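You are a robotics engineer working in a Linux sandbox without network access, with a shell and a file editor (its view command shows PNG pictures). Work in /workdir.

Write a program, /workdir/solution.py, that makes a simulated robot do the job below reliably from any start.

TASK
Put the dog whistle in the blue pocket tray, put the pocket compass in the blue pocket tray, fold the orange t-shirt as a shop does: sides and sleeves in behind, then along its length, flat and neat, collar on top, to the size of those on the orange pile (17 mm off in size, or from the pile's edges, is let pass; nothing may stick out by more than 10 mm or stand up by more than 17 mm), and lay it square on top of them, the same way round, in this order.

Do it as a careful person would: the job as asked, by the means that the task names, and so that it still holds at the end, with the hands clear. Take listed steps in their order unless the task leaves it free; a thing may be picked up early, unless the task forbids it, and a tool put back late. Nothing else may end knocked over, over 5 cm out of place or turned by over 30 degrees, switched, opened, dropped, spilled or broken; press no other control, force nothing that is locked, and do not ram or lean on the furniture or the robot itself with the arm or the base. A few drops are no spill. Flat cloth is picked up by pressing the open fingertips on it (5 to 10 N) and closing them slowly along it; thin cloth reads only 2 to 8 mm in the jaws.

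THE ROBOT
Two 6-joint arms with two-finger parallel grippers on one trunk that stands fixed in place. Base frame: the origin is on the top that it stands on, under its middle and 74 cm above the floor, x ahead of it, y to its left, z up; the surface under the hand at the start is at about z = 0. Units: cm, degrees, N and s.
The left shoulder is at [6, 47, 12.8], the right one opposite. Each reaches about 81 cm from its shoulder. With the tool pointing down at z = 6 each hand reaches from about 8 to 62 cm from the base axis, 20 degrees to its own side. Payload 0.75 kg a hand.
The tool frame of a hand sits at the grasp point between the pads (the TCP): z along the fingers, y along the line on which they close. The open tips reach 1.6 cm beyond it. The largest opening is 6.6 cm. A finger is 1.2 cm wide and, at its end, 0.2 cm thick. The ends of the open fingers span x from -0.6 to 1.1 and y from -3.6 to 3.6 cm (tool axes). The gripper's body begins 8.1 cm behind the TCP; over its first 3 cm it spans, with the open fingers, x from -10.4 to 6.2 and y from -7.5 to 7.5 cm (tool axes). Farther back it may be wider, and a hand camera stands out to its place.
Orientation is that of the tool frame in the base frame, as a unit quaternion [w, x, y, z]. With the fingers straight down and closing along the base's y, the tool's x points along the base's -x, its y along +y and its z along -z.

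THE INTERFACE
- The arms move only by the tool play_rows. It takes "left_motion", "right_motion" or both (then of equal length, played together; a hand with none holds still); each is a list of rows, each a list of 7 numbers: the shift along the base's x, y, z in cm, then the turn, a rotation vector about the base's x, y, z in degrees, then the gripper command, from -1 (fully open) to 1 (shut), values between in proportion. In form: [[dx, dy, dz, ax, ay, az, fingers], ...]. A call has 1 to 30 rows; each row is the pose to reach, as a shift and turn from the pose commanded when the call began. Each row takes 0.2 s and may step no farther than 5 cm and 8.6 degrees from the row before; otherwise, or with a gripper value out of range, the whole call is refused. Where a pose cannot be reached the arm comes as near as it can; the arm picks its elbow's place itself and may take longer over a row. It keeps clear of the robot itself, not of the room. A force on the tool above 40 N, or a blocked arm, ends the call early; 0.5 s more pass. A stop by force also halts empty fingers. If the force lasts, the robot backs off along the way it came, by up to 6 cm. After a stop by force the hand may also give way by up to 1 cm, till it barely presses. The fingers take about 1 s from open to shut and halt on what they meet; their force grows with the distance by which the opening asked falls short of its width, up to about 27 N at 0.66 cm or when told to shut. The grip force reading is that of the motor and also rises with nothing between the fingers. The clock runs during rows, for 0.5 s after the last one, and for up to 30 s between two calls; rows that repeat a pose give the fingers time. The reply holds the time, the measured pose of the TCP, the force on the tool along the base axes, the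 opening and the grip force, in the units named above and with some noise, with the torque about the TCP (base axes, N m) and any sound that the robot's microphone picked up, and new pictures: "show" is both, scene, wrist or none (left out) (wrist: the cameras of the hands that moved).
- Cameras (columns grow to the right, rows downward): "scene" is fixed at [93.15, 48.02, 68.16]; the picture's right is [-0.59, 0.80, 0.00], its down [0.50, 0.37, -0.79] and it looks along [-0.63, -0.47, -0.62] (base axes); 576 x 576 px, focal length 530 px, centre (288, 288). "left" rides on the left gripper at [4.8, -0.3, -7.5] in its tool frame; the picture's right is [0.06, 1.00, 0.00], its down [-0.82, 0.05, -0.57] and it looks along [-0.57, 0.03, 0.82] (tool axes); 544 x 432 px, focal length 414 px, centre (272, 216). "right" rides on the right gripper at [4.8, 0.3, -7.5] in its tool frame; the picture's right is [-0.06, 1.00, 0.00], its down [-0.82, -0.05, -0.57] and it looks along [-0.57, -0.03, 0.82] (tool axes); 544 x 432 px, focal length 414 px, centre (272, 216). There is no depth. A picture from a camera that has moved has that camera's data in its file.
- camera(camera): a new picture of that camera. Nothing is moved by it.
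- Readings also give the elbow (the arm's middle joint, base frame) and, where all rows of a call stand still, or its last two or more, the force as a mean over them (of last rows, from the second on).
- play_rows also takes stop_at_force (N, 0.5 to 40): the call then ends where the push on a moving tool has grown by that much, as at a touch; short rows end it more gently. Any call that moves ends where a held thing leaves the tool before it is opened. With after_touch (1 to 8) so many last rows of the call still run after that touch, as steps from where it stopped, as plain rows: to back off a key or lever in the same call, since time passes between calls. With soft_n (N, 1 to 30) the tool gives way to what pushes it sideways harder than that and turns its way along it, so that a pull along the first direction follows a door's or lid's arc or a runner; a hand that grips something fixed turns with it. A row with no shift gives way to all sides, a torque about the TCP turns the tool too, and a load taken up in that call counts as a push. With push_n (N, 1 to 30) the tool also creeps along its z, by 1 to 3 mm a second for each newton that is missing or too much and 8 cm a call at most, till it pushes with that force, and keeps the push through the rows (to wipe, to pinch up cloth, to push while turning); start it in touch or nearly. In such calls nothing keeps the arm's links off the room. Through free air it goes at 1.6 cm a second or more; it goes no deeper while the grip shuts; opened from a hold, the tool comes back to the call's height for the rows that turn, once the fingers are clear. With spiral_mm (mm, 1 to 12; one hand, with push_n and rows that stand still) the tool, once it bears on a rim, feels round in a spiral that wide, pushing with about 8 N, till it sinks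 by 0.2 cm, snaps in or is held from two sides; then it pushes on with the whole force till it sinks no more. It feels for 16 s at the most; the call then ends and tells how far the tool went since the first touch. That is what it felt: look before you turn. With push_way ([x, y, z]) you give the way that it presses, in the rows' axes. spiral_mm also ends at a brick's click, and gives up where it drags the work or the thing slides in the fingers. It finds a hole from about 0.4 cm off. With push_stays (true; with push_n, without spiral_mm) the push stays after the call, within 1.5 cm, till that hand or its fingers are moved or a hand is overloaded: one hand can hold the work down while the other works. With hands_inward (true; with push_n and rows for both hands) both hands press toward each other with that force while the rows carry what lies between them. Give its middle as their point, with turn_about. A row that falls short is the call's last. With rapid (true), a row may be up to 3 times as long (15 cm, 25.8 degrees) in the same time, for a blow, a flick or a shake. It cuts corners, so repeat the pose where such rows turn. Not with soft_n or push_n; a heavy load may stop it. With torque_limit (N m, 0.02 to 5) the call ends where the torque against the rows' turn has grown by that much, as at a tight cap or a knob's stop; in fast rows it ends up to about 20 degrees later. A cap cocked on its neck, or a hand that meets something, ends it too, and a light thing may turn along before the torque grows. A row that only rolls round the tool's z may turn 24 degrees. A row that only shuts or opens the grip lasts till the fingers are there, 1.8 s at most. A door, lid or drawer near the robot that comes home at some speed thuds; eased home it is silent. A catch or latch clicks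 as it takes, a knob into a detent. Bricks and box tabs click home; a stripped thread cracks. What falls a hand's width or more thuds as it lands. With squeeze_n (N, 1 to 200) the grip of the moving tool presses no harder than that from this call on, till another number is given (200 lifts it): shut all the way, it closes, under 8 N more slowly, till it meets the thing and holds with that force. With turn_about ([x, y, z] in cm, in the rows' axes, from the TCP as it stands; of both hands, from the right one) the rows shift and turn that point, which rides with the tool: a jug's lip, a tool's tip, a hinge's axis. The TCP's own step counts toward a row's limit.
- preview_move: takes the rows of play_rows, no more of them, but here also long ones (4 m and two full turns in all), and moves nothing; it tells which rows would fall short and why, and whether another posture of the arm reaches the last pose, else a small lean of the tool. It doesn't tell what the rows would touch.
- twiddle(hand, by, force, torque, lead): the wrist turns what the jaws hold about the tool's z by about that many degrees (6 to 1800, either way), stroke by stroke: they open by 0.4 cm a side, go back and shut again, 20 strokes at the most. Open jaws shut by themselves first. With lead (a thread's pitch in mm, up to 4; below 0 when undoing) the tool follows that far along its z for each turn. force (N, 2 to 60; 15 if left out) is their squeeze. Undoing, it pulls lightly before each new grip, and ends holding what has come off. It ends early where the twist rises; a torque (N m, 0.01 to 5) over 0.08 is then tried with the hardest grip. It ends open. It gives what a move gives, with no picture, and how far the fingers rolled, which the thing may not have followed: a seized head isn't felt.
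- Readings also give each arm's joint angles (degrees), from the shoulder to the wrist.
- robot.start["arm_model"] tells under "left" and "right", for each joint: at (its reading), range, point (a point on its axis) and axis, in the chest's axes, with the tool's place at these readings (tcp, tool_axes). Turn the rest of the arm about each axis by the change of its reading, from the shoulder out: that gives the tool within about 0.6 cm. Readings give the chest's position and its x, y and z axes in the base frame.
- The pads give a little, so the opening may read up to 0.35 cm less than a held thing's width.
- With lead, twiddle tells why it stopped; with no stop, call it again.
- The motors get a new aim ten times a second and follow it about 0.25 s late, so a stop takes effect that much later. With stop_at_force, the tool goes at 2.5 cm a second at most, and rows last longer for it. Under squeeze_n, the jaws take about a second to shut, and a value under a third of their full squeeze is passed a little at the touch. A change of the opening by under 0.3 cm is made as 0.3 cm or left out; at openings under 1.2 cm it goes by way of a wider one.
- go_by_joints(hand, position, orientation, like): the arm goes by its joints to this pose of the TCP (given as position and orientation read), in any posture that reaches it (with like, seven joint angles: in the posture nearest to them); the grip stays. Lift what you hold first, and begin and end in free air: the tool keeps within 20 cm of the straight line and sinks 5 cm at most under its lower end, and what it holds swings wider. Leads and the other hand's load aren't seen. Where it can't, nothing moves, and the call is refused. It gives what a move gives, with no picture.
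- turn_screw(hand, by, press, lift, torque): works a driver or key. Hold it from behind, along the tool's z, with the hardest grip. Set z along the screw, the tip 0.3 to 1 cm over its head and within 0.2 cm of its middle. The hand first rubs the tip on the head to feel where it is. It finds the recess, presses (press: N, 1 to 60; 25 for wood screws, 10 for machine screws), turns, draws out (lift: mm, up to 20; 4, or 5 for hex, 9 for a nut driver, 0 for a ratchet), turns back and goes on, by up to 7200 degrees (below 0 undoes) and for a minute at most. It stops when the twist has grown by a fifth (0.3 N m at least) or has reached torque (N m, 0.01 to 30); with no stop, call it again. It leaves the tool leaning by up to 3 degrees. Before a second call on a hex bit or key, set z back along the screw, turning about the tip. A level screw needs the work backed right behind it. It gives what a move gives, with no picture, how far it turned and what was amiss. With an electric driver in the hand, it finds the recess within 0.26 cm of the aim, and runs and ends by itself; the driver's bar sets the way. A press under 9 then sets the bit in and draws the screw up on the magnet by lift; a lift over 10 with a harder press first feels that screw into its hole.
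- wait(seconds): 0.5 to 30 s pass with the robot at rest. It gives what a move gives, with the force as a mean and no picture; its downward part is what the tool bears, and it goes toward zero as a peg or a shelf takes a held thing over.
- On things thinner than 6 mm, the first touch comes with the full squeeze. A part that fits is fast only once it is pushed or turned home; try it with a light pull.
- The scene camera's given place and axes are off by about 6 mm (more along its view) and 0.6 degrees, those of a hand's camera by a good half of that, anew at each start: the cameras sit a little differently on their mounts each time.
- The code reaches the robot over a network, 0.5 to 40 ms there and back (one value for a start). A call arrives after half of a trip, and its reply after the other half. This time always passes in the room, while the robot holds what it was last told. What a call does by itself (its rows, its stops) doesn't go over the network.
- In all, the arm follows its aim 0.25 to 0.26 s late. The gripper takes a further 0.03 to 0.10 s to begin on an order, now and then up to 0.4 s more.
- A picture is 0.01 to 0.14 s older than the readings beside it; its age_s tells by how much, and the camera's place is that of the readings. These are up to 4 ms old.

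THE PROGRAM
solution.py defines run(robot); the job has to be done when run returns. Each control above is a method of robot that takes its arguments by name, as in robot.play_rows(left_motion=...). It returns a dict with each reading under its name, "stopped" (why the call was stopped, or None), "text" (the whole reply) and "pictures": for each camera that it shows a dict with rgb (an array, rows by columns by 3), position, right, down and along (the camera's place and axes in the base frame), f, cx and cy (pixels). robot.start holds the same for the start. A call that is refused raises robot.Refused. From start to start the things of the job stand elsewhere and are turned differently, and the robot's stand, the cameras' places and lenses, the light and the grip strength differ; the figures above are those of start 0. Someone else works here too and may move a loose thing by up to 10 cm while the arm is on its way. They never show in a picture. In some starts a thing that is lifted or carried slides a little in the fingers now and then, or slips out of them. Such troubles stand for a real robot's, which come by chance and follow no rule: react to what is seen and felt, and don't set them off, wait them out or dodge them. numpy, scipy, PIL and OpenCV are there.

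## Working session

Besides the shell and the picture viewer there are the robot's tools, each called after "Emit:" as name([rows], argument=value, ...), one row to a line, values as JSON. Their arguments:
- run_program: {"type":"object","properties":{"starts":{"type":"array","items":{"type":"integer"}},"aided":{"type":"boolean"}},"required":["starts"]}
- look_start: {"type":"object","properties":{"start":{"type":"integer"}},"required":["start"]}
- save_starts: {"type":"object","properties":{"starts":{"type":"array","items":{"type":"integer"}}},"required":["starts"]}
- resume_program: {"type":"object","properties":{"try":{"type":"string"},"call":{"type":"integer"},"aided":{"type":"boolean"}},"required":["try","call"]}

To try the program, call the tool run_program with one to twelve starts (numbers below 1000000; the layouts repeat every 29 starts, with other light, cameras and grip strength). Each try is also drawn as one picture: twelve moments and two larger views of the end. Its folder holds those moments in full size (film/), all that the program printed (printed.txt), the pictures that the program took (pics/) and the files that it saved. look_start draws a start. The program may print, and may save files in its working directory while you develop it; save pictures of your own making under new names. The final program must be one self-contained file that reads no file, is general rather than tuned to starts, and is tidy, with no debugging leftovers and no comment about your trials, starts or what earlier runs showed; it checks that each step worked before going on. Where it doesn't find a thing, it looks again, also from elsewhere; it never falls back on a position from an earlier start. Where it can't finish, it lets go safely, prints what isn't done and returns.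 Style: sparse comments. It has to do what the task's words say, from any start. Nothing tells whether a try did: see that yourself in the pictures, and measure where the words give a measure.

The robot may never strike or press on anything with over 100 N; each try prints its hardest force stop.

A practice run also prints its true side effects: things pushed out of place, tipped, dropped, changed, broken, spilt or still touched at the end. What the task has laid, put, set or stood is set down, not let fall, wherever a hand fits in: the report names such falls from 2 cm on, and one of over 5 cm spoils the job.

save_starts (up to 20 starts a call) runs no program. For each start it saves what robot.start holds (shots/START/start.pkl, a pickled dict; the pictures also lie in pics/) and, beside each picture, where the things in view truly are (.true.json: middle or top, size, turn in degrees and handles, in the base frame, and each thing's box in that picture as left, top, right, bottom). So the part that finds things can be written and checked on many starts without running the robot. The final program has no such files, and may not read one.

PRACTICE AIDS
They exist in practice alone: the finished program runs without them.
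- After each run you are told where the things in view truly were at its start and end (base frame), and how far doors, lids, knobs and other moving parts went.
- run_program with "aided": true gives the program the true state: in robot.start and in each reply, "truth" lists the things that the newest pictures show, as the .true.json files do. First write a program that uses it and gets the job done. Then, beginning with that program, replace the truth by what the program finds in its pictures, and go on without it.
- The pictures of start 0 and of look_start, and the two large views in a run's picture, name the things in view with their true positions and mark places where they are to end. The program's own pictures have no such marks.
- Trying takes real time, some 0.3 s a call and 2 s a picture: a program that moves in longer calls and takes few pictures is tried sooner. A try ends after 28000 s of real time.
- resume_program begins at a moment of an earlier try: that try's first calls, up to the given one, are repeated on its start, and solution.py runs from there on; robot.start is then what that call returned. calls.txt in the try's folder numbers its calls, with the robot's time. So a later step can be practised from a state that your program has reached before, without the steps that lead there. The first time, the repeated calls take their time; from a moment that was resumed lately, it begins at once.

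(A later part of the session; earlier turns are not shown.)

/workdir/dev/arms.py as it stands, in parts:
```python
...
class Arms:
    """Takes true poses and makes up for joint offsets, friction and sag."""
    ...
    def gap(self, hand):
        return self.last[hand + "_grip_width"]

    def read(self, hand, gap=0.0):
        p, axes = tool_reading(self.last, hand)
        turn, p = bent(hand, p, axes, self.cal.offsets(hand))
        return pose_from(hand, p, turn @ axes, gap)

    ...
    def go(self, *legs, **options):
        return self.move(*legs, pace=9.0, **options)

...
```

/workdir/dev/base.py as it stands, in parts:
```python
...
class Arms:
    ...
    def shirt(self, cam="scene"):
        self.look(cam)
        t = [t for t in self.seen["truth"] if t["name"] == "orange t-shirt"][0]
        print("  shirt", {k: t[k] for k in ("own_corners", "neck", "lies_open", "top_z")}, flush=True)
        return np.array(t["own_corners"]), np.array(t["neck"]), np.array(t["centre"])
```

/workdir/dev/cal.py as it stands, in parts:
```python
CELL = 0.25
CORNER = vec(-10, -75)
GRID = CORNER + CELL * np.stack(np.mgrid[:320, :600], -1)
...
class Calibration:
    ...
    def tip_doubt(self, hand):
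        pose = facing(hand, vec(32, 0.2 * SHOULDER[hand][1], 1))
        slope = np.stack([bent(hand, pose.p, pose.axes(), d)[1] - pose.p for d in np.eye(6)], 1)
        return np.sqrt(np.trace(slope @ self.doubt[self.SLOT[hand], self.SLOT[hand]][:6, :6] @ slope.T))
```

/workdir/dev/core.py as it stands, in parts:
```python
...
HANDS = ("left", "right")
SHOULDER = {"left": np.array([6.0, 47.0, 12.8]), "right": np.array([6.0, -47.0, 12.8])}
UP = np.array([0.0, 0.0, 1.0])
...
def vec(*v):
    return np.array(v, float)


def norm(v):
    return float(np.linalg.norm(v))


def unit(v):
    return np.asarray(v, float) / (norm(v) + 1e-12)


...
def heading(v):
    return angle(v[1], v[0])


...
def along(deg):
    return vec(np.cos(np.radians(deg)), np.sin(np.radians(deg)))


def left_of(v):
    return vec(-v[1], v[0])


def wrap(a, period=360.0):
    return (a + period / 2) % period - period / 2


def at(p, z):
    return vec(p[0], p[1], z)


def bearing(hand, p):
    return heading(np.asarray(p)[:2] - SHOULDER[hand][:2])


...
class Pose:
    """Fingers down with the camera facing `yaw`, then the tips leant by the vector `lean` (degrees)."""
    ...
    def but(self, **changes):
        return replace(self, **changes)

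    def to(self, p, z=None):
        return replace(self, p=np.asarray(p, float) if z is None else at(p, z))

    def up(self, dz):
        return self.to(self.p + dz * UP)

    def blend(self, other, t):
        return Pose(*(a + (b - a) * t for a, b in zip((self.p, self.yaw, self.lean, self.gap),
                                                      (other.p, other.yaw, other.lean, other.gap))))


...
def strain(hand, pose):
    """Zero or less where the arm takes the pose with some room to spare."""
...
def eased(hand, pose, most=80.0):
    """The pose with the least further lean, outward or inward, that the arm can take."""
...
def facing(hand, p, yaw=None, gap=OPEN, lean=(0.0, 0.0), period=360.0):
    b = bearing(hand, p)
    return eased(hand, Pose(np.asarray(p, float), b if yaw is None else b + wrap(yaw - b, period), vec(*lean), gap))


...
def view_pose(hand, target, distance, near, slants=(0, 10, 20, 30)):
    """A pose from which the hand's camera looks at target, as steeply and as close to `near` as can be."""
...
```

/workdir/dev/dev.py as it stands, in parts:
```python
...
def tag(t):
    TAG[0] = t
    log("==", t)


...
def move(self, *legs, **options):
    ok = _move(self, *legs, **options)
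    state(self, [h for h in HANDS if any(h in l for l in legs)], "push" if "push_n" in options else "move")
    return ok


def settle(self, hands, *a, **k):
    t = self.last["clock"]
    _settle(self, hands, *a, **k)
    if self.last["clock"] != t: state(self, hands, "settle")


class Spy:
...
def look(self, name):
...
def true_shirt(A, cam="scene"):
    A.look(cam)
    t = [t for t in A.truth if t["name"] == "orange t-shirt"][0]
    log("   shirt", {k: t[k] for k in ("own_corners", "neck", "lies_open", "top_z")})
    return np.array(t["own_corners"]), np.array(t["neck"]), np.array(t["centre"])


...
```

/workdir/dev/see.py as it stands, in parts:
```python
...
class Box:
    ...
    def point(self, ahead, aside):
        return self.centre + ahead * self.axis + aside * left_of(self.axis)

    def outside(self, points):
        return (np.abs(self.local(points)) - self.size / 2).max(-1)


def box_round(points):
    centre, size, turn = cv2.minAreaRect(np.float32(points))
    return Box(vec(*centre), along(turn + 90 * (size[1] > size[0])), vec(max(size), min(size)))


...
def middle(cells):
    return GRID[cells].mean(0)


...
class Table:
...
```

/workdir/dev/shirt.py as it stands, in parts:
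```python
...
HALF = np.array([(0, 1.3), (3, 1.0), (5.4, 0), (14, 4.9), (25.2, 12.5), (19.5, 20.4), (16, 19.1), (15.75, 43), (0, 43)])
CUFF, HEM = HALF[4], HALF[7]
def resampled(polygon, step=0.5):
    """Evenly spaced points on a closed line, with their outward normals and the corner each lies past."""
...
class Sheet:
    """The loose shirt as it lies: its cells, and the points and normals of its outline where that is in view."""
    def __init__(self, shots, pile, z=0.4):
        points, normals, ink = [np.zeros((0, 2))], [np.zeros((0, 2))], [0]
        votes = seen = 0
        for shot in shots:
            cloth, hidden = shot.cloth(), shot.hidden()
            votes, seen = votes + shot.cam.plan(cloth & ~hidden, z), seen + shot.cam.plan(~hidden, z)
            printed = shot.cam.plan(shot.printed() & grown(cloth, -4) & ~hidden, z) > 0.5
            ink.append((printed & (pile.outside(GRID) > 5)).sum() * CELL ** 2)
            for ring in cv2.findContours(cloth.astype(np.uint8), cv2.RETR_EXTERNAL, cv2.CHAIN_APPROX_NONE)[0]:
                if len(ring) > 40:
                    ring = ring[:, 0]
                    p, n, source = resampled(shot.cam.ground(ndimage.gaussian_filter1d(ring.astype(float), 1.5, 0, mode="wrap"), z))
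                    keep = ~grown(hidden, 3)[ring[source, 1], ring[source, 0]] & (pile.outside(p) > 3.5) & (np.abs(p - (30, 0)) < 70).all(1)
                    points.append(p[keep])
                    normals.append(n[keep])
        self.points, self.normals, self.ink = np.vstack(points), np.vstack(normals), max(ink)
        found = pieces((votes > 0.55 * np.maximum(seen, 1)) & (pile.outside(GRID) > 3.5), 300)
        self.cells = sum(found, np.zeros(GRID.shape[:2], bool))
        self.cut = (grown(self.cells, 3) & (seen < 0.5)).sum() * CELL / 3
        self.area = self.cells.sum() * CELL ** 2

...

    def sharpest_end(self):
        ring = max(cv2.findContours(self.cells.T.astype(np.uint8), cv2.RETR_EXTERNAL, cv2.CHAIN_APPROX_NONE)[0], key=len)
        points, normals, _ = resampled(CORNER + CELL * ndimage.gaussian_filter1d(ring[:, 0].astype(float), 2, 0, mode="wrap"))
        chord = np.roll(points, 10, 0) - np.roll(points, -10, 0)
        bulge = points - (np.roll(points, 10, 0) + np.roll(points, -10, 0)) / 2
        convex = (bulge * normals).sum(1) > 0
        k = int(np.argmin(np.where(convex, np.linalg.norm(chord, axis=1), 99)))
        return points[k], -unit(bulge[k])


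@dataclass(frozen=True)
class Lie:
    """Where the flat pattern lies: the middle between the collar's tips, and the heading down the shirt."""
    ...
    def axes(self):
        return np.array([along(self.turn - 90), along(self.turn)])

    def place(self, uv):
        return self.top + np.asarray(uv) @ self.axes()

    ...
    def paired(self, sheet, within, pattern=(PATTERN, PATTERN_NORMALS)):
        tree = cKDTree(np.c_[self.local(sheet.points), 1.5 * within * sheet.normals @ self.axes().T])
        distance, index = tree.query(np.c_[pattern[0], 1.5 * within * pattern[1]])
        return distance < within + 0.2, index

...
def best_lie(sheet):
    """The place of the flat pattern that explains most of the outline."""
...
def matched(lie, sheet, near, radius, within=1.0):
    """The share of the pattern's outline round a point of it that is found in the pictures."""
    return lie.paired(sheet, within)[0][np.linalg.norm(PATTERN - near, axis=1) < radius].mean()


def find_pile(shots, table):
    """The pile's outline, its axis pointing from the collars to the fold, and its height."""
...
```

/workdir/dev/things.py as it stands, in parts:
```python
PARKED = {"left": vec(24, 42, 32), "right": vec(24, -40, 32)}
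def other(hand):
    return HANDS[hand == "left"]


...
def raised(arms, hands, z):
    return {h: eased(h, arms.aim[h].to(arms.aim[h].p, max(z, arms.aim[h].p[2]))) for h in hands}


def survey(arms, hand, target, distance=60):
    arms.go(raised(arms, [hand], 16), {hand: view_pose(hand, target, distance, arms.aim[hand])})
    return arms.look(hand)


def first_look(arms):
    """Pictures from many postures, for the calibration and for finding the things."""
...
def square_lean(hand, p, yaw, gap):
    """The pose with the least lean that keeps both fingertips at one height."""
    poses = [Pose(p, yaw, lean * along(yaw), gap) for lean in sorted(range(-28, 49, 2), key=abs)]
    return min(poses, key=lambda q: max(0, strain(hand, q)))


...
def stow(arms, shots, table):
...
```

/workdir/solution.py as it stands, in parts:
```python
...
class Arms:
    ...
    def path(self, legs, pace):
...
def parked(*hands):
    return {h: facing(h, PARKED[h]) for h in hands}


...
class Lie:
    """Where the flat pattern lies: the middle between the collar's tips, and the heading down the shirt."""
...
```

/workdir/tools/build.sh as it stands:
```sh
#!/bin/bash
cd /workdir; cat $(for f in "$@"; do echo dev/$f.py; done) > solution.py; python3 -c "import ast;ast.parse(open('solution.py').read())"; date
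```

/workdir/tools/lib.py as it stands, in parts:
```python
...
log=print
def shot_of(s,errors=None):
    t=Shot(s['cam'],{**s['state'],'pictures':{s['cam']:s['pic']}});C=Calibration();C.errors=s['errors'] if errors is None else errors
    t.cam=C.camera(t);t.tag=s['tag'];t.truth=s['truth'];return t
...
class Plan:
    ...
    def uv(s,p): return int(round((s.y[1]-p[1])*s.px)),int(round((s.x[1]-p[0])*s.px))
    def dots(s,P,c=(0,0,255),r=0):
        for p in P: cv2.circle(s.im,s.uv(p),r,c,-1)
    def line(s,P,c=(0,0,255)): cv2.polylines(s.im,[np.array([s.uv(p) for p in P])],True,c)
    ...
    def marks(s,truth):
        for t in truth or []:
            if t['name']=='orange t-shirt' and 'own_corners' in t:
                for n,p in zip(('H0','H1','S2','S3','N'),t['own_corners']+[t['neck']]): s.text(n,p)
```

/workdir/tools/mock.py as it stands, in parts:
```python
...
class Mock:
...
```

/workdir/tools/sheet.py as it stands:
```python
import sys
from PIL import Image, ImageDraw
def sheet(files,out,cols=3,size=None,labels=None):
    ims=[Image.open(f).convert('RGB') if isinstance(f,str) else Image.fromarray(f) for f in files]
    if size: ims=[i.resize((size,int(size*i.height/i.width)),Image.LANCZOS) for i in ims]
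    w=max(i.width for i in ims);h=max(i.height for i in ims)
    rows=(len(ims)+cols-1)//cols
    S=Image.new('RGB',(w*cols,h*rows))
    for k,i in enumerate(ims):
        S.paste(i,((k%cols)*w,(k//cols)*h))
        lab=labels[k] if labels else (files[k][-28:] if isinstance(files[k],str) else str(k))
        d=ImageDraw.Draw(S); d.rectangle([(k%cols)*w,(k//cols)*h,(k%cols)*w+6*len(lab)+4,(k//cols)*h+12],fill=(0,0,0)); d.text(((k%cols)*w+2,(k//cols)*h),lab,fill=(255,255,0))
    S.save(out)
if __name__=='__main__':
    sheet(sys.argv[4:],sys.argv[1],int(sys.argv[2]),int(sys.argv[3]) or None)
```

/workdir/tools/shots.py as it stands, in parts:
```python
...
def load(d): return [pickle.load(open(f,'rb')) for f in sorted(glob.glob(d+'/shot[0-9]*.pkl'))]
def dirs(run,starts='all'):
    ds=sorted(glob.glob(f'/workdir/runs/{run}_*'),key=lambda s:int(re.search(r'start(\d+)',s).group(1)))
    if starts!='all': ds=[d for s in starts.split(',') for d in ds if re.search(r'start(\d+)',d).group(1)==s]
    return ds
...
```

View /workdir/view/a.png

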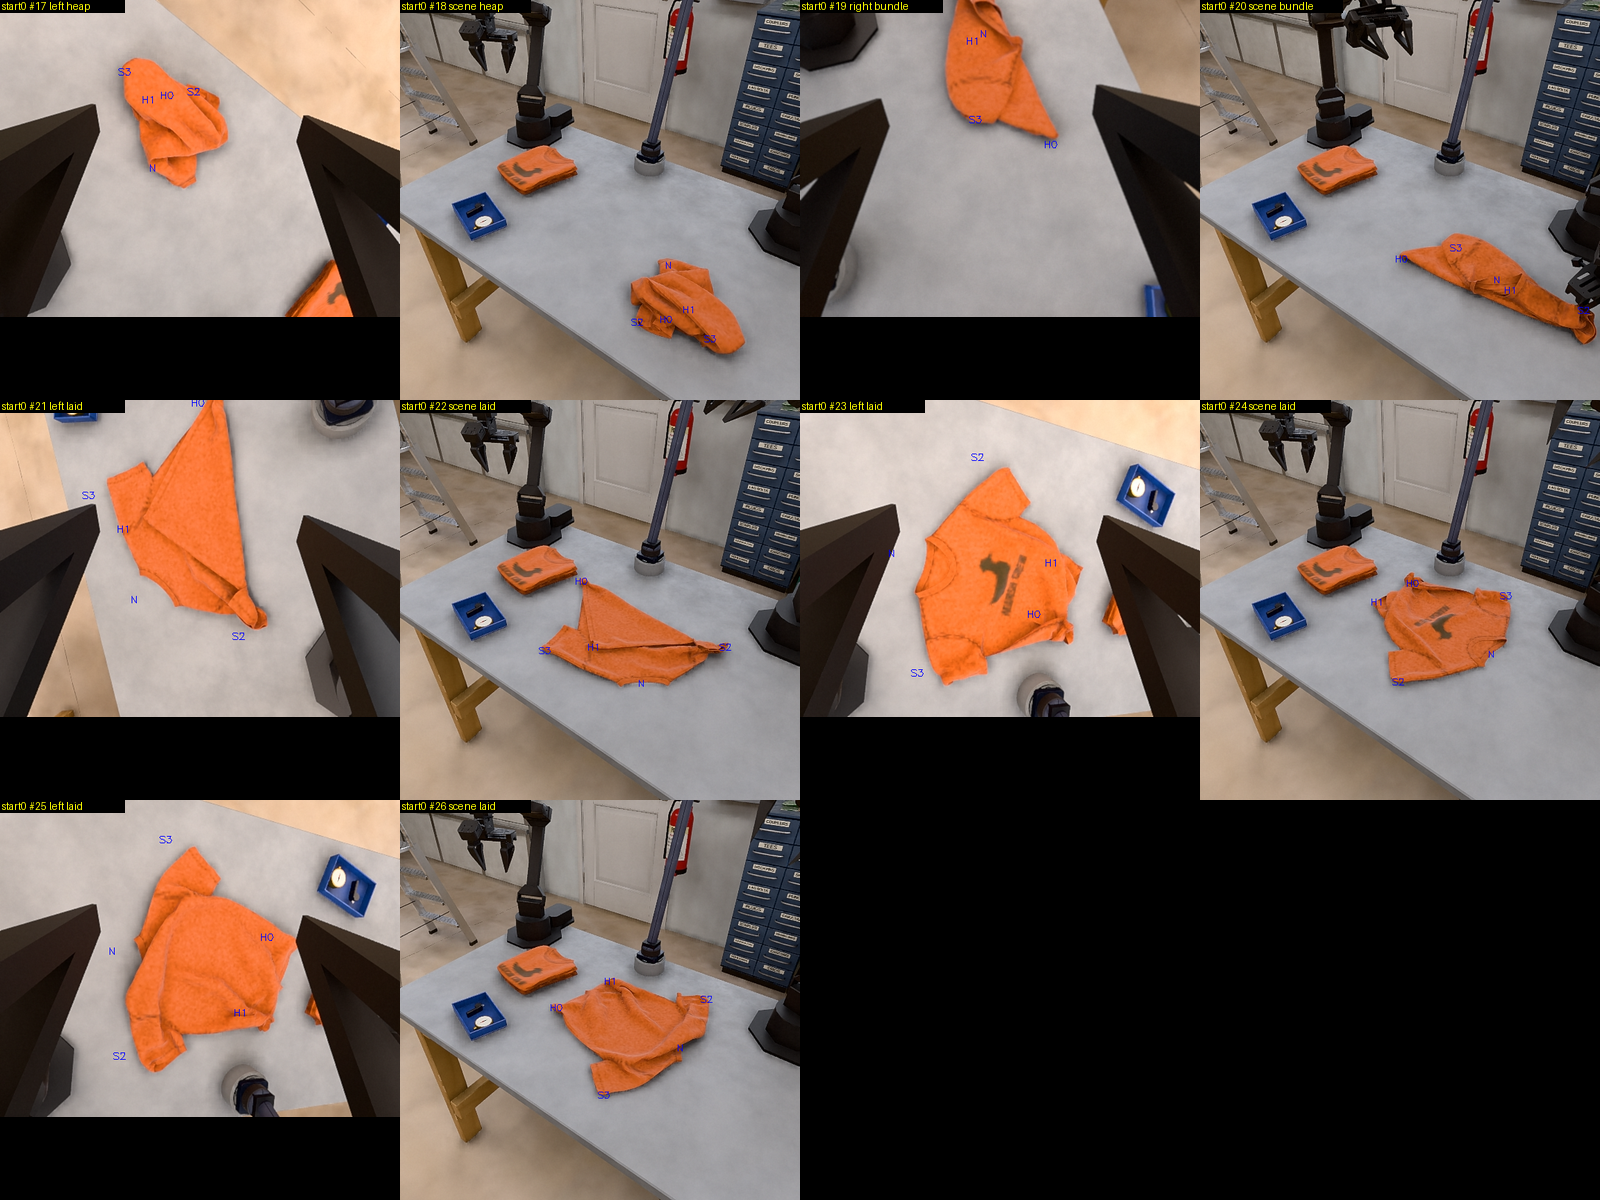

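```bash
cd /workdir
cat > /tmp/t10.py <<'E'
exec(open('/workdir/tools/lib.py').read())
import json
ims=[]
for k in range(29):
    T={}
    for f in glob.glob(f'/workdir/shots/{k}/pics/*.true.json'):
        for t in json.load(open(f))['things']: T.setdefault(t['name']+str(round(t.get('centre',[0,0,0])[2])) if t['name'].startswith('folded') else t['name'],t)
    p=T.get('folded orange t-shirt3');tr=T.get('pocket tray')
    im=np.full((300,300,3),255,np.uint8);uv=lambda q:(int((70-q[1])*2),int((75-q[0])*2))
    for c,r in(((0,0),4.5),((6,47),10),((6,-47),10)): cv2.circle(im,uv(c),int(2*r),(0,0,0),-1)
    cv2.circle(im,uv((6,47)),142,(0,160,0));cv2.line(im,uv((0,0)),uv((60,0)),(200,200,200))
    if p:
        b=Box(vec(*p['centre'][:2]),along(p['yaw']-90),vec(22.9,18.9));C=[b.point(a*11.45,s*9.45) for a,s in((1,1),(1,-1),(-1,-1),(-1,1))]
        cv2.fillPoly(im,[np.array([uv(c) for c in C])],(255,130,0));cv2.circle(im,uv(b.point(-10,0)),4,(0,0,0))
        print(k,b.centre,round(p['yaw']-90),'L',[round(norm(c-(6,47))) for c in C],'R',[round(norm(c-(6,-47))) for c in C],tr and tr['centre'][:2])
    if tr:
        b=Box(vec(*tr['centre'][:2]),along(tr['yaw']),vec(15,10));cv2.fillPoly(im,[np.array([uv(b.point(a*7.5,s*5)) for a,s in((1,1),(1,-1),(-1,-1),(-1,1))])],(0,0,255))
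    ims.append(im[:180])
contact(ims,'/workdir/view/a.png',5)
print(p)
E
OMP_NUM_THREADS=1 python3 /tmp/t10.py
```

```text
0 [ 24.2 -27.4] -13 L [75, 90, 81, 63] R [41, 28, 14, 33] [51.2, -25.1]
1 [ 32.8 -49.3] 5 L [94, 112, 108, 89] R [38, 40, 21, 16] None
2 [ 29.3 -32.2] -16 L [82, 97, 86, 69] R [42, 32, 13, 31] [52.4, -31.8]
3 [ 31.7 -48. ] 11 L [91, 109, 108, 89] R [37, 40, 20, 14] [53.2, -45.6]
4 [ 30.5 -39.7] -24 L [91, 105, 91, 76] R [40, 32, 11, 27] None
5 [ 24.8 -27.7] -15 L [76, 91, 81, 63] R [41, 28, 14, 33] [51.0, -23.0]
6 [ 23.9 -28.1] -20 L [77, 92, 80, 63] R [40, 26, 14, 33] [46.1, -23.2]
7 [ 31.5 -28.2] -30 L [83, 94, 78, 65] R [45, 31, 20, 39] [53.6, -26.5]
8 [ 30.8 -31.4] -16 L [82, 97, 85, 68] R [44, 33, 15, 32] [52.2, -31.5]
9 [ 23.  -27.2] -18 L [75, 90, 80, 62] R [40, 26, 15, 34] [49.6, -25.1]
10 [ 24.  -28.4] -11 L [75, 91, 83, 65] R [40, 28, 13, 31] [49.0, -30.8]
11 [ 27.7 -24.9] 12 L [68, 86, 84, 66] R [46, 38, 16, 30] [49.3, -26.6]
12 [ 15.2 -27.9] -24 L [75, 90, 79, 62] R [33, 17, 16, 32] [40.6, -25.3]
13 [  6.3 -24. ] -5 L [64, 82, 80, 61] R [34, 17, 19, 35] [28.1, -37.1]
14 [ 16.5 -22.5] -17 L [68, 84, 75, 57] R [39, 22, 19, 37] [40.1, -37.0]
15 [ 30.6 -31.2] 12 L [75, 93, 91, 72] R [44, 39, 16, 25] [53.5, -27.2]
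16 [ 22.  -25.6] -4 L [70, 87, 81, 63] R [41, 29, 13, 32] [49.5, -31.9]
18 [ 30.7 -37.2] 12 L [80, 99, 97, 78] R [40, 38, 16, 20] [53.0, -31.9]
19 [ 29.5 -28. ] 30 L [67, 86, 91, 73] R [44, 42, 19, 23] None
20 [ 21. -23.] -14 L [70, 85, 76, 58] R [42, 27, 18, 36] [46.7, -29.7]
21 [ 31.1 -27. ] 3 L [73, 91, 85, 66] R [47, 39, 17, 32] [51.6, -28.5]
22 [ 30.1 -26.9] 13 L [70, 89, 87, 68] R [46, 40, 17, 29] [51.2, -29.9]
23 [ 11.2 -21.4] 18 L [57, 76, 81, 64] R [40, 28, 13, 32] [36.6, -21.3]
24 [ 31.5 -52.4] -3 L [98, 115, 109, 91] R [38, 40, 20, 15] [52.6, -47.9]
25 [ 29.8 -26.2] 13 L [70, 88, 86, 67] R [46, 40, 17, 29] [52.1, -32.1]
26 [ 28.7 -23.6] -3 L [71, 87, 80, 62] R [47, 36, 18, 35] [51.5, -28.7]
27 [ 22.5 -27.1] 22 L [65, 84, 88, 70] R [41, 34, 12, 24] [47.3, -33.3]
28 [ 31.2 -45. ] -2 L [91, 108, 102, 83] R [39, 37, 15, 18] [52.1, -44.9]
{'name': 'folded orange t-shirt', 'centre': [31.2, -45.0, 3.1], 'size': [18.9, 22.9, 2.1], 'yaw': 88.0, 'tilt': 0, 'foot_top_z': [2.1, 4.2], 'box': [97, 264, 207, 336]}
```

View /workdir/view/a.png

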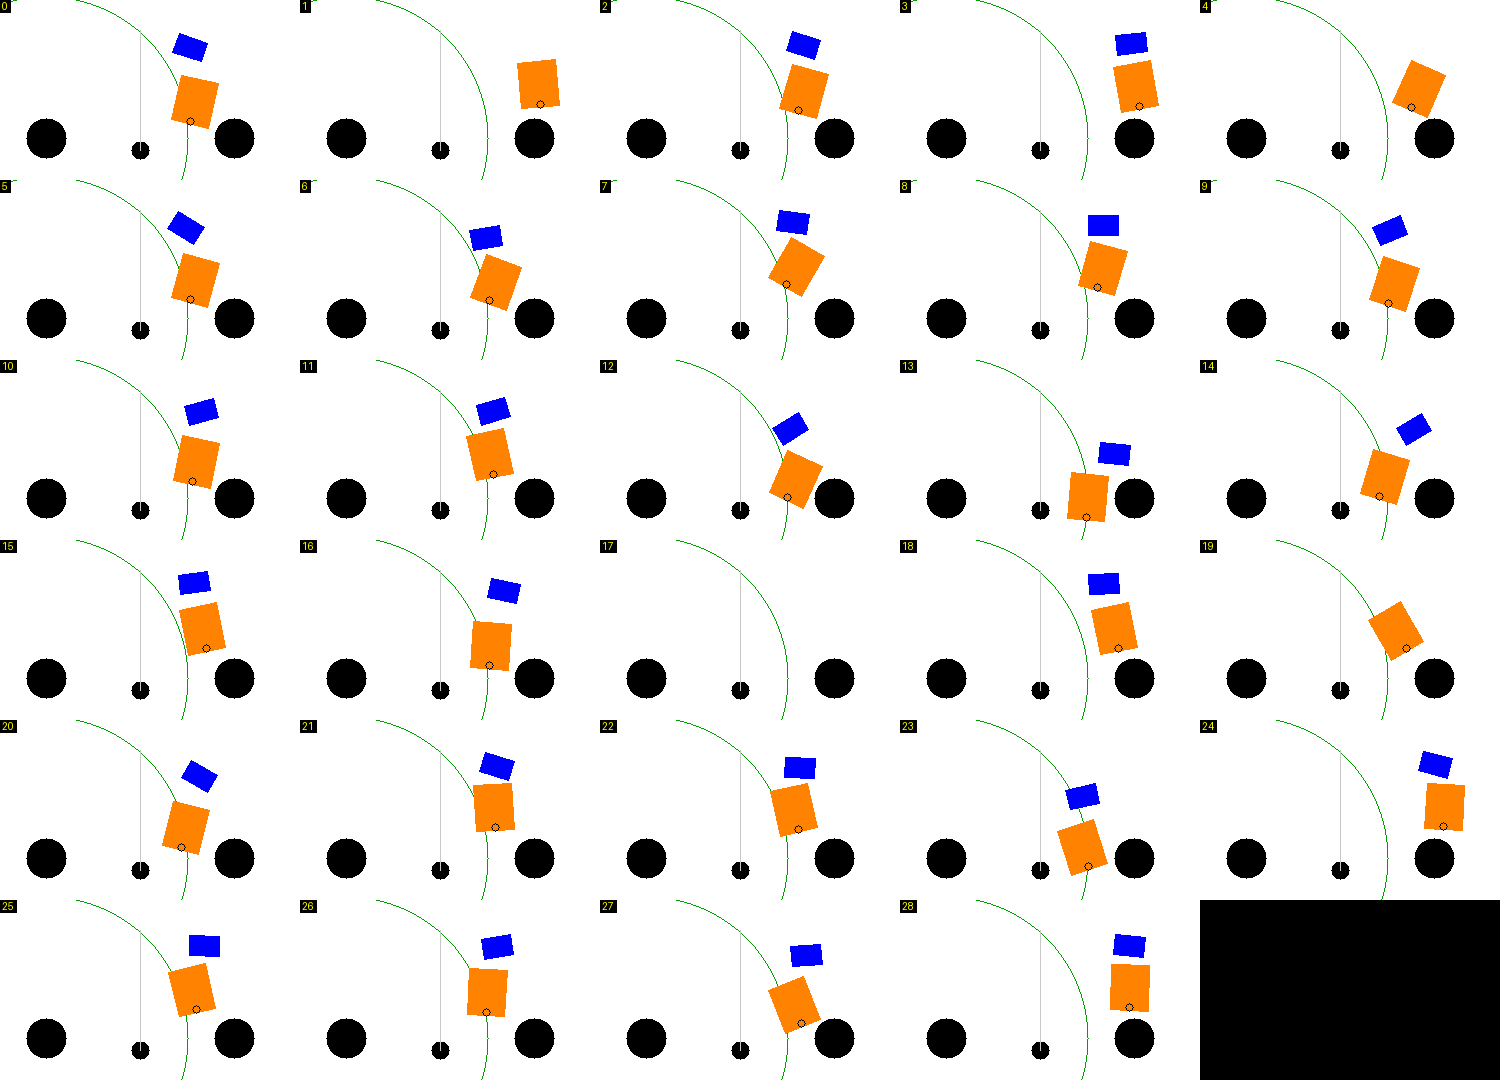

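```bash
cd /workdir && cat > dev/cloth.py <<'E'


TIPS = 1.6
PINCH_GAP = 3.2


def pinch_pose(hand, spot, closing, skews=60, gap=PINCH_GAP, then=0.0):
    """Fingertips on the table, closing along `closing` or near it; the hand can also turn on by `then` degrees."""
    best, b = (np.inf, None), bearing(hand, spot)
    for skew in range(-skews, skews + 1, 10):
        for flip in (90, 270):
            yaw = b + wrap(heading(closing) + flip + skew - b)
            square = square_lean(hand, at(spot, TIPS), yaw, gap)
            for pose in (square, eased(hand, square.but(lean=vec(0, 0)))):
                uneven = abs(pose.lean @ left_of(along(yaw)))
                cost = (max(0, strain(hand, pose)) + (skew / 25) ** 2 + 0.03 * norm(pose.lean) + (uneven / 12) ** 2
                        + 0.01 * abs(yaw - b) + 0.2 * max(0, abs(yaw + then - b) - 140))
                best = min(best, (cost, pose), key=lambda c: c[0])
    pose = best[1]
    tips = TIPS * pose.axes()[:, 2]
    return pose.to(at(spot, 0.01 * norm(pose.lean)) - tips)


def pinch(arms, poses, floor=0.0):
    """Presses the open fingertips on the cloth and closes them; true if every hand then holds some."""
    poses = {h: q.up(floor) for h, q in poses.items()}
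    arms.go(raised(arms, poses, 12), {h: q.up(9) for h, q in poses.items()}, {**{h: q.up(2.2) for h, q in poses.items()}, "pace": 3.5})
    arms.settle(poses, 0.35, (1, 1, 0))
    arms.move({h: q.up(0.1) for h, q in poses.items()}, {**poses, "rows": 3}, {h: q.but(gap=0) for h, q in poses.items()}, push_n=6)
    return holding(arms, poses)


def holding(arms, hands):
    return all(arms.gap(h) > 0.05 for h in hands)


def tipped(hand, tips, yaw, lean=(0.0, 0.0), gap=0.0):
    """The pose that has the fingertips at a point."""
    pose = eased(hand, Pose(tips + TIPS * UP, yaw, vec(*lean), gap))
    return pose.to(tips - TIPS * pose.axes()[:, 2])


def tips_of(pose):
    return pose.p + TIPS * pose.axes()[:, 2]


def let_go(arms, ways):
    """Opens each hand while it strokes on along its way, and lifts it."""
    def leg(on, up, gap):
        return {h: eased(h, arms.aim[h].but(p=arms.aim[h].p + at(on * way, up), gap=gap)) for h, way in ways.items()}
    arms.move(leg(0.8, 0, 2.0), {**leg(3.0, 0.4, 2.4), "rows": 2}, leg(3.0, 9, 3.0))


ARC = ((1, 1), (0.83, 0.93), (0.64, 0.81), (0.4, 0.61), (0.2, 0.4), (0.07, 0.19), (0, 0))


def sweep(ends, yaws, way, depths, travels, arc=ARC):
    """Legs that bring the fingertips from `depths` above and `travels` before their ends down to them."""
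    span = norm(np.ptp(list(ends.values()), axis=0))
    legs = []
    for back, height in arc:
        tips = {h: p + at(-back * travels[h] * way, height * (depths[h] - p[2])) for h, p in ends.items()}
        mid = np.mean(list(tips.values()), 0)
        legs.append({h: tipped(h, mid + span / 2 * unit(p - mid), yaws[h]) for h, p in tips.items()})
    return legs


def lay(arms, ends, yaws, way, depth, spare=5.0):
    """Hangs up what the hands hold and lays it down trailing; false if a hand lost it."""
    depths, travels = {h: depth for h in ends}, {h: depth + spare for h in ends}
    for _ in range(30):
        legs = sweep(ends, yaws, way, depths, travels)
        strained = {h for leg in legs[:3] for h, q in leg.items() if strain(h, q) > 0 and travels[h] > 0.65 * depth}
        for h in strained:
            travels[h] -= 1
        if not strained:
            break
    lift = {h: eased(h, arms.aim[h].blend(q, 0.3).to(arms.aim[h].blend(q, 0.3).p, 0.55 * q.p[2])) for h, q in legs[0].items()}
    arms.move(lift, legs[0], pace=4.6)
    held = holding(arms, ends)
    log('travel', travels)
    tag('hang'); arms.look('scene')
    arms.move(*legs[1:], pace=4.4)
    return held


def look_over(arms, pile, centre, hands=("left",), distance=64):
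    shots = []
    for h in hands:
        arms.go(raised(arms, HANDS, 12), {other(h): facing(other(h), PARKED[other(h)]), h: view_pose(h, centre, distance, arms.aim[h])})
        shots.append(arms.look(h))
    return Sheet(shots, pile)


def free_side(pile, tray):
    """The least y at which cloth lies clear of the pile and the tray."""
    return max(box.point(*(box.size / 2 * (a, b)))[1] for box in (pile, tray) for a in (-1, 1) for b in (-1, 1))


def shake_out(arms, pile, end, right):
    """Trails the shirt from one end, takes the far tip as well and lays it down stretched between the two."""
    tip, inward = end
    if not pinch(arms, {"left": pinch_pose("left", tip + 1.4 * inward, inward, gap=4.2)}):
        return False
    b = bearing("left", vec(34, 52))
    lay(arms, {"left": vec(34, 52, 2.5)}, {"left": b + wrap(arms.aim["left"].yaw - b) / 2}, vec(0, 1), 54, 2)
    tag('bundle')
    bundle = Sheet([survey(arms, "right", vec(34, 14), 56)], pile)
    held = arms.aim["left"].p[:2]
    cloth = GRID[bundle.cells]
    far = cloth[np.argmax(np.linalg.norm(cloth - held, axis=1))]
    tip, inward = bundle.tip(far, unit(far - held))
    span = min(44, norm(tip - held) - 1.5)
    log('tip', tip, inward, span)
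    if not pinch(arms, {"right": pinch_pose("right", tip + 1.2 * inward, inward, gap=4.2)}):
        log('MISSED')
    y = max(right + 9, -6)
    ends = {"left": vec(21, y + span, 1), "right": vec(21, y, 1)}
    lay(arms, ends, {h: arms.aim[h].yaw for h in HANDS}, vec(-1, 0), 32)
    let_go(arms, {"left": vec(0, 1), "right": vec(0, -1)})
    return True


def lay_by_side(arms, sheet, lie, side, right):
    """Takes the shirt by a shoulder and the hem's corner below it and lays it down toward the robot."""
    across, down = lie.axes() * [[side], [1]]
    hem, inward = sheet.tip(lie.place(HEM * (side, 1)), unit(across + down), 4)
    turn = wrap(-90 - lie.turn)
    poses = {"left": pinch_pose("left", lie.place((11 * side, 5.0)), across, 20, then=turn),
             "right": pinch_pose("right", hem + 1.0 * inward, inward, gap=3.6, then=turn)}
    pinch(arms, poses)
    y = max(right + 7, -8)
    ends = {"left": vec(18, y + 35.8, 0.8), "right": vec(15.3, y, 0.8)}
    lay(arms, ends, {h: poses[h].yaw + turn for h in HANDS}, vec(-1, 0), 37.5)
    let_go(arms, {"left": vec(-1, 0), "right": unit(vec(-1, -1))})
E
cat > dev/fold.py <<'E'


RIDGE = PINCH_GAP / 2


def line_grips(sheet, ends):
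    """Points just inside the shoulder's edge and the hem on the line through `ends`."""
    way = unit(ends[1] - ends[0])
    cloth = GRID[sheet.cells] - ends[0]
    reach = [(cloth @ way)[np.abs(cloth @ left_of(way) - off) < 0.3] for off in (-RIDGE, RIDGE)]
    return {"left": ends[0] + (max(r.min() for r in reach) + 0.8) * way, "right": ends[0] + (min(r.max() for r in reach) - 1.0) * way}


def fold_far_side(arms, sheet, lie, right, front):
    side = np.sign(lie.axes()[0, 0])
    spots = line_grips(sheet, lie.place([(9.45 * side, 3), (9.45 * side, 42)]))
    turn = wrap(-90 - lie.turn)
    poses = {h: pinch_pose(h, p, lie.axes()[0], 0, then=turn) for h, p in spots.items()}
    pinch(arms, poses)
    x, y = min(43, front - 5), max(right + 4, -10)
    ends = {"left": vec(x, y + norm(spots["left"] - spots["right"]) - 0.2, 0.6), "right": vec(x, y, 0.6)}
    lay(arms, ends, {h: poses[h].yaw + turn for h in HANDS}, vec(1, 0), 35)
    let_go(arms, {h: vec(1, 0) for h in HANDS})


def edge_line(sheet, outward, middle_only=0.8):
    """A point on the straight edge that faces `outward`, and its outward normal."""
    for _ in range(3):
        facing_out = sheet.points[sheet.normals @ outward > 0.93]
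        reach = facing_out @ outward
        edge = facing_out[reach > np.percentile(reach, 80) - 2.0]
        way = cv2.fitLine(np.float32(edge), cv2.DIST_HUBER, 0, 0.01, 0.01).ravel().astype(float)
        outward = left_of(way[:2]) * np.sign(left_of(way[:2]) @ outward)
    return way[2:], outward


def fold_near_side(arms, sheet):
    point, outward = edge_line(sheet, vec(1, 0))
    base = point - 18.7 * outward
    spots = line_grips(sheet, [base + 20 * left_of(outward), base - 20 * left_of(outward)])
    poses = {h: pinch_pose(h, p, outward, 0) for h, p in spots.items()}
    pinch(arms, poses)
    ends = {h: at(p + RIDGE * outward, 0.6) for h, p in spots.items()}
    legs = sweep(ends, {h: q.yaw for h, q in poses.items()}, -outward, {"left": 16.5, "right": 12}, {"left": 18, "right": 13})
    arms.move(*legs[-3::-1], pace=3.5)
    tag('hang'); arms.look('scene')
    arms.move(*legs[1:], pace=3.5)
    let_go(arms, {h: -outward for h in HANDS})


def fold_length(arms, sheet, right):
    strip = box_round(GRID[sheet.cells])
    down = -strip.axis * np.sign(strip.axis[1])
    out = left_of(down)
    cloth = GRID[sheet.cells]
    line = (cloth @ down).min() + 22.7
    band = cloth[np.abs(cloth @ down - line) < RIDGE] @ out
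    spots = {"left": line * down + (band.max() - 1.2) * out, "right": line * down + (band.min() + 1.2) * out}
    turn = wrap(-heading(down))
    poses = {h: pinch_pose(h, p, down, 0, then=turn) for h, p in spots.items()}
    pinch(arms, poses)
    span = norm(spots["left"] - spots["right"])
    y = max(right + 5, -9)
    ends = {"left": vec(42, y + span, 1.0), "right": vec(42, y, 1.0)}
    legs = sweep(ends, {h: poses[h].yaw + turn for h in HANDS}, vec(1, 0), {h: 22.5 for h in HANDS}, {h: 25 for h in HANDS})
    mid = (spots["left"] + spots["right"]) / 2
    goal = (tips_of(legs[0]["left"]) + tips_of(legs[0]["right"])) / 2
    swing = []
    for t, turned_by, z in ((0, 0, 8), (0.1, 0, 16), (0.3, 0.1, 22), (0.55, 0.4, 22.5), (0.8, 0.7, 22.5)):
        arm = span / 2 * along(heading(out) + turned_by * turn)
        centre = mid + t * (goal[:2] - mid)
        swing.append({h: tipped(h, at(centre + sign * arm, z), poses[h].yaw + turned_by * turn) for h, sign in zip(HANDS, (1, -1))})
    arms.move(*swing, legs[0], pace=3.5)
    tag('hang'); arms.look('scene')
    arms.move(*legs[1:], pace=3.5)
    let_go(arms, {h: vec(1, 0) for h in HANDS})
E
python3 - <<'E'
p='/workdir/dev/shirt.py';s=open(p).read()
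a=s.index("    def sharpest_end");b=s.index("@dataclass(frozen=True)\nclass Lie")
s=s[:a]+'''    def lobes(self):
        """What sticks out between two notches of the outline, the narrowest first: its end and the way into it."""
        ring = max(cv2.findContours(self.cells.T.astype(np.uint8), cv2.RETR_EXTERNAL, cv2.CHAIN_APPROX_NONE)[0], key=len)
        points, normals, _ = resampled(CORNER + CELL * ndimage.gaussian_filter1d(ring[:, 0].astype(float), 2, 0, mode="wrap"))
        bulge = ((points - (np.roll(points, 4, 0) + np.roll(points, -4, 0)) / 2) * normals).sum(1)
        notches = np.flatnonzero((bulge == ndimage.minimum_filter1d(bulge, 9, mode="wrap")) & (bulge < -0.3))
        found = []
        for a, b in zip(notches, np.roll(notches, -1)):
            arc = np.roll(points, -a, 0)[:(b - a - 1) % len(points) + 2]
            root = (arc[0] + arc[-1]) / 2
            tip = arc[len(arc) // 2]
            if norm(tip - root) > 1.5:
                found.append((norm(arc[0] - arc[-1]) + len(arc) / 4, tip, unit(root - tip)))
        centre = GRID[self.cells].mean(0)
        far = points[np.argmax(np.linalg.norm(points - centre, axis=1))]
        return [f[1:] for f in sorted(found, key=lambda f: f[0])] + [(far, unit(centre - far))]


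'''+s[b:]
s=s.replace("(pile.outside(p) > 3.5)","(pile.outside(p) > 2.5)").replace("(pile.outside(GRID) > 3.5), 300)","(pile.outside(GRID) > 2.5), 300)")
open(p,'w').write(s)
E
cat > dev/e9.py <<'E'


def report(sheet):
    lie = best_lie(sheet)
    m = {s: [round(float(matched(lie, sheet, p * (s, 1), 8)), 2) for p in (HALF[3], HEM)] for s in (1, -1)}
    log('sheet area', sheet.area, 'cut', round(sheet.cut), 'ink', sheet.ink, 'lie', lie.top, round(lie.turn), 'match', lie.paired(sheet, 0.9)[0].mean().round(2), m)
    return lie, m


def trial(robot):
    A = Arms(Spy(robot))
    tag('cal')
    shots = first_look(A)
    log('errors', A.cal.errors, np.round([A.cal.tip_doubt(h) for h in HANDS], 2))
    table = Table(shots)
    pile = find_pile(shots, table)
    log('edge', table.edge, 'pile', pile)
    tag('stow')
    tray = stow(A, shots, table)
    right = free_side(pile, tray)
    log('right', right)
    tag('heap')
    sheet = look_over(A, pile, middle(Sheet([s for s in shots if s.cam.p[2] > 35], pile).cells))
    oc, neck, c = true_shirt(A)
    end = sheet.lobes()[0]
    log('end', end, oc[2])
    if norm(end[0] - oc[2, :2]) > 6:
        log('WRONG END')
        end = sheet.tip(oc[2, :2], unit(oc[2, :2] - c[:2]), 3)
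    shake_out(A, pile, end, right)
    tag('diag')
    sheet = look_over(A, pile, vec(33, 16))
    true_shirt(A)
    lie, m = report(sheet)
    side = max(m, key=lambda s: lie.place(CUFF * (s, 1))[0])
    lay_by_side(A, sheet, lie, side, right)
    tag('side')
    sheet = look_over(A, pile, vec(33, 14))
    true_shirt(A)
    lie, m = report(sheet)
    fold_far_side(A, sheet, lie, right, table.edge)
    tag('far')
    sheet = look_over(A, pile, vec(28, 14))
    true_shirt(A)
    fold_near_side(A, sheet)
    tag('near')
    sheet = look_over(A, pile, vec(33, 14))
    true_shirt(A)
    log('strip', box_round(GRID[sheet.cells]), sheet.area)
    fold_length(A, sheet, right)
    tag('packet')
    sheet = look_over(A, pile, vec(32, 2), distance=50)
    true_shirt(A)
    log('packet', box_round(GRID[sheet.cells]), sheet.area)
E
cat > /tmp/t11.py <<'E'
exec(open('/workdir/tools/lib.py').read())
ims=[]
for d in dirs('009')+dirs('008')+dirs('006'):
    S=load(d)
    s=[s for s in S if s['cam']!='scene' and ('heap' in s['tag'] or '006' in d)][0]
    t=shot_of(s,s.get('errors',np.zeros(30)));h=Sheet([t],Box(vec(0,-90),vec(1,0),vec(1,1)) if '006' in d else Box(vec(24,-27),vec(1,0),vec(23,23)))
    c=middle(h.cells);P=Plan(t,(c[0]-22,c[0]+22),(c[1]-22,c[1]+22));P.marks(s['truth'])
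    for k,(tip,inw) in enumerate(h.lobes()): P.dots([tip],(0,255,0) if k==0 else (0,0,0),3)
    ims.append(P.im)
contact(ims,'/workdir/view/a.png',6)
E
OMP_NUM_THREADS=1 python3 /tmp/t11.py
```

```text
(no output)
```

View /workdir/view/a.png

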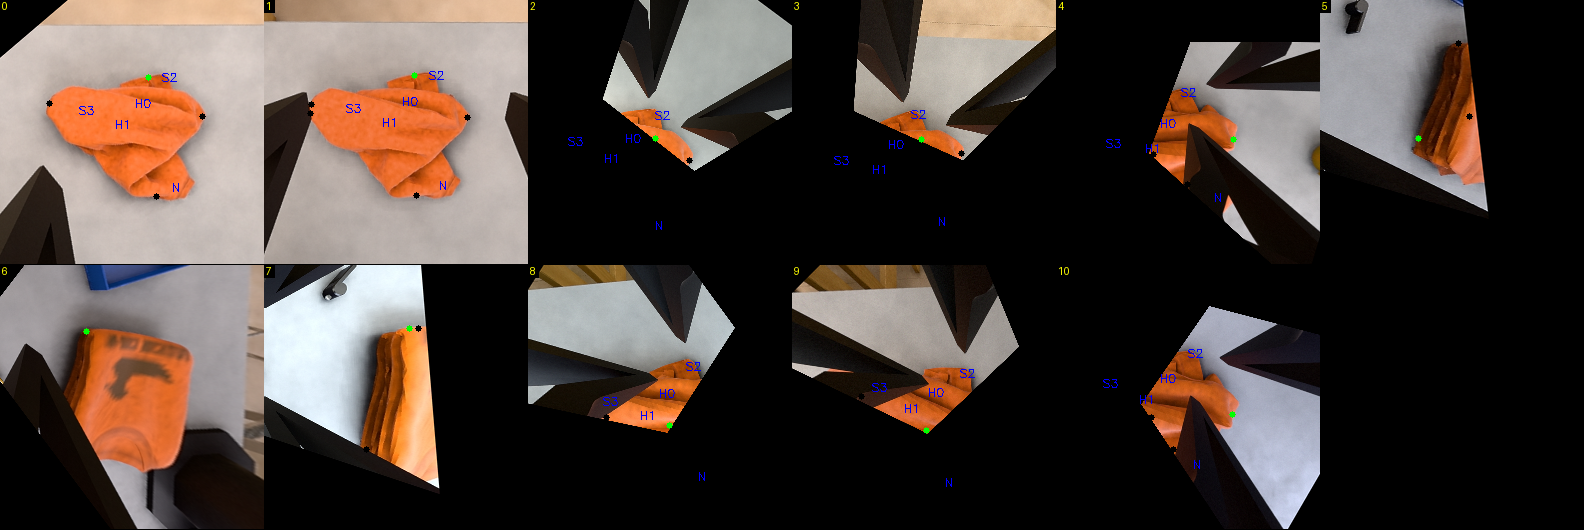

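```bash
cd /workdir && tools/build.sh core cal arms see things shirt cloth fold dev e9 && cat > /tmp/t12.py <<'E'
import sys,os,runpy,numpy as np,cv2
sys.path.insert(0,'/workdir/tools')
from mock import Mock
os.makedirs('/tmp/m/start0',exist_ok=True); os.chdir('/tmp/m/start0')
G=runpy.run_path('/workdir/solution.py');globals().update(G)
def fake(poly):
    s=Sheet.__new__(Sheet);m=np.zeros(GRID.shape[:2],np.uint8)
    cv2.fillPoly(m,[np.int32(np.round((poly-CORNER)/CELL))[:,::-1]],1);s.cells=m>0;s.points,s.normals,_=resampled(poly);return s
A=Arms(Spy(Mock(0,G)))
FULL=np.vstack([HALF,HALF[-2:0:-1]*(-1,1)])
for right,front in((-17,61),(-10,48)):
    print('#### diag');lie=Lie(vec(43,28),217);lay_by_side(A,fake(lie.place(FULL)),lie,-1,right)
    A.go(parked(*HANDS))
    y=max(right+7,-8)+41
    print('#### far');lie=Lie(vec(29,y),-90);fold_far_side(A,fake(lie.place(FULL)),lie,right,front)
    A.go(parked(*HANDS))
    print('#### near');lie=Lie(vec(min(43,front-5)-8,max(right+4,-10)+42),-90);P=FULL.copy();P[:,0]=np.maximum(P[:,0],-9.45);fold_near_side(A,fake(lie.place(P)))
    A.go(parked(*HANDS))
    print('#### length');P[:,0]=np.minimum(P[:,0],9.45);fold_length(A,fake(lie.place(P)),right)
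E
OMP_NUM_THREADS=1 python3 /tmp/t12.py 2>&1 | grep -v "shot\|==" | sed 's/ e=\[[^]]*\] tr=\[[^]]*\] F=\[[^]]*\]//g' | cut -c1-150
```

```text
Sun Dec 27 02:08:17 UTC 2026
#### diag
 t=1.7 r=0 move l p=[45.8 16.2  3.2] w=3.2 | r p=[18.4 -9.1  2.9] w=3.6
 t=3.2 r=1 push l p=[45.9 16.2  1. ] w=0.3 | r p=[18.4 -9.1  0.7] w=0.3
 t=6.7 r=1 move l p=[58.6 28.5 40.9] w=0.3 | r p=[56.7 -9.1 39.6] w=0.3
travel {'left': 42.5, 'right': 42.5}
 t=11.5 r=1 move l p=[18.1 27.6  2.2] w=0.3 | r p=[15.3 -7.9  2.5] w=0.3
 t=13.2 r=1 move l p=[15.3 27.2 12.2] w=3.0 | r p=[13.3 -9.6 12.9] w=3.0
 t=15.1 r=1 move l p=[24.  42.  31.8] w=6.6 | r p=[ 23.6 -40.3  32.2] w=6.6
#### far
 t=17.2 r=1 move l p=[38.4 28.8  3.5] w=3.2 | r p=[38.5 -8.9  3.4] w=3.2
 t=18.7 r=1 push l p=[38.4 28.8  1.3] w=0.3 | r p=[38.5 -8.9  1.2] w=0.3
 t=21.8 r=1 move l p=[ 3.2 28.2 37.4] w=0.3 | r p=[  3.2 -11.7  38.4] w=0.3
travel {'left': 40.0, 'right': 40.0}
 t=26.0 r=1 move l p=[43.6 27.6  2.9] w=0.3 | r p=[43.5 -9.5  2.8] w=0.3
 t=27.7 r=1 move l p=[46.4 27.7 13.2] w=3.0 | r p=[46.4 -9.7 13.3] w=3.0
 t=29.2 r=1 move l p=[23.3 42.2 32.5] w=6.6 | r p=[ 23.2 -40.1  31.8] w=6.6
#### near
 t=31.3 r=1 move l p=[25.8 28.1  3.3] w=3.2 | r p=[25.8 -9.8  3.4] w=3.2
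 t=32.8 r=1 push l p=[25.8 28.1  1.1] w=0.3 | r p=[25.8 -9.8  1.2] w=0.3
 t=35.3 r=1 move l p=[45.7 27.9 19.3] w=0.3 | r p=[40.8 -9.7 14.8] w=0.3
 t=38.3 r=2 move l p=[27.2 28.2  2.3] w=0.3 | r p=[ 27.2 -10.    2.5] w=0.3
 t=40.0 r=2 move l p=[24.5 27.9 12.4] w=3.0 | r p=[24.4 -9.7 12.9] w=3.0
 t=41.5 r=2 move l p=[23.4 42.3 32.3] w=6.6 | r p=[ 23.4 -40.4  32.3] w=6.6
#### length
   strain right 9 [26.3  9.6 10.9] [ 61.  63.  11. -19. 101.  72.]
 t=43.8 r=2 move l p=[43.3  9.2  3.5] w=3.2 | r p=[26.3  9.7  4.1] w=3.2
 t=44.5 r=2 settle l p=[43.3  9.3  3.5] w=3.2 | r p=[26.2  9.3  4.1] w=3.2
 t=46.0 r=2 push l p=[43.3  9.3  1.3] w=0.3 | r p=[26.1  9.   1.4] w=0.3
 t=51.5 r=2 move l p=[16.9  8.2 25.7] w=0.3 | r p=[16.8 -9.6 25.5] w=0.3
 t=55.1 r=2 move l p=[42.6  7.3  3.2] w=0.3 | r p=[42.4 -8.6  3.1] w=0.3
 t=56.8 r=2 move l p=[45.5  7.5 13.7] w=3.0 | r p=[45.3 -8.8 13.6] w=3.0
#### diag
 t=59.3 r=2 move l p=[45.7 16.3  3.4] w=3.2 | r p=[18.1 -9.3  3.2] w=3.6
 t=60.8 r=3 push l p=[45.7 16.3  1.2] w=0.3 | r p=[18.1 -9.3  1. ] w=0.3
 t=64.3 r=3 move l p=[58.7 33.3 40.7] w=0.3 | r p=[56.7 -4.3 39.4] w=0.3
travel {'left': 42.5, 'right': 42.5}
 t=69.1 r=3 move l p=[18.1 32.6  2.2] w=0.3 | r p=[15.3 -2.9  2.5] w=0.3
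 t=71.0 r=3 move l p=[15.4 32.3 12. ] w=3.0 | r p=[13.2 -4.6 13.2] w=3.0
 t=72.9 r=3 move l p=[24.  42.  31.9] w=6.6 | r p=[ 23.7 -40.2  32.1] w=6.6
#### far
 t=75.0 r=3 move l p=[38.4 33.8  3.5] w=3.2 | r p=[38.5 -3.9  3.5] w=3.2
 t=76.5 r=3 push l p=[38.4 33.8  1.3] w=0.3 | r p=[38.5 -3.9  1.3] w=0.3
 t=79.6 r=3 move l p=[ 3.2 32.2 37.3] w=0.3 | r p=[ 4.2 -8.3 37.4] w=0.3
travel {'left': 40.0, 'right': 39.0}
 t=84.2 r=3 move l p=[43.6 31.6  2.9] w=0.3 | r p=[43.5 -5.5  2.8] w=0.3
 t=85.9 r=3 move l p=[46.4 31.7 13.2] w=3.0 | r p=[46.4 -5.7 13.4] w=3.0
 t=87.6 r=3 move l p=[23.3 42.2 32.5] w=6.6 | r p=[ 23.3 -40.1  31.8] w=6.6
#### near
 t=89.7 r=3 move l p=[25.8 32.1  3.3] w=3.2 | r p=[25.8 -5.8  3.4] w=3.2
 t=91.2 r=3 push l p=[25.8 32.1  1.1] w=0.3 | r p=[25.8 -5.8  1.2] w=0.3
 t=93.7 r=3 move l p=[45.7 32.  19.3] w=0.3 | r p=[40.8 -5.7 14.8] w=0.3
 t=96.7 r=4 move l p=[27.2 32.2  2.3] w=0.3 | r p=[27.2 -5.9  2.8] w=0.3
 t=98.4 r=4 move l p=[24.6 31.9 12.3] w=3.0 | r p=[24.3 -5.7 13. ] w=3.0
 t=99.9 r=4 move l p=[23.5 42.2 32.3] w=6.6 | r p=[ 23.4 -40.4  32.3] w=6.6
#### length
 t=102.4 r=4 move l p=[43.2 13.2  3.6] w=3.2 | r p=[26.6 12.9  3.6] w=3.2
 t=103.9 r=4 push l p=[43.3 13.2  1.4] w=0.3 | r p=[26.6 12.9  1.4] w=0.3
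 t=109.4 r=4 move l p=[16.9 12.2 25.5] w=0.3 | r p=[17.  -5.8 25.7] w=0.3
 t=113.0 r=4 move l p=[42.6 11.3  3.1] w=0.3 | r p=[42.5 -4.8  3.1] w=0.3
 t=114.7 r=4 move l p=[45.5 11.4 13.7] w=3.0 | r p=[45.4 -4.9 13.7] w=3.0
```

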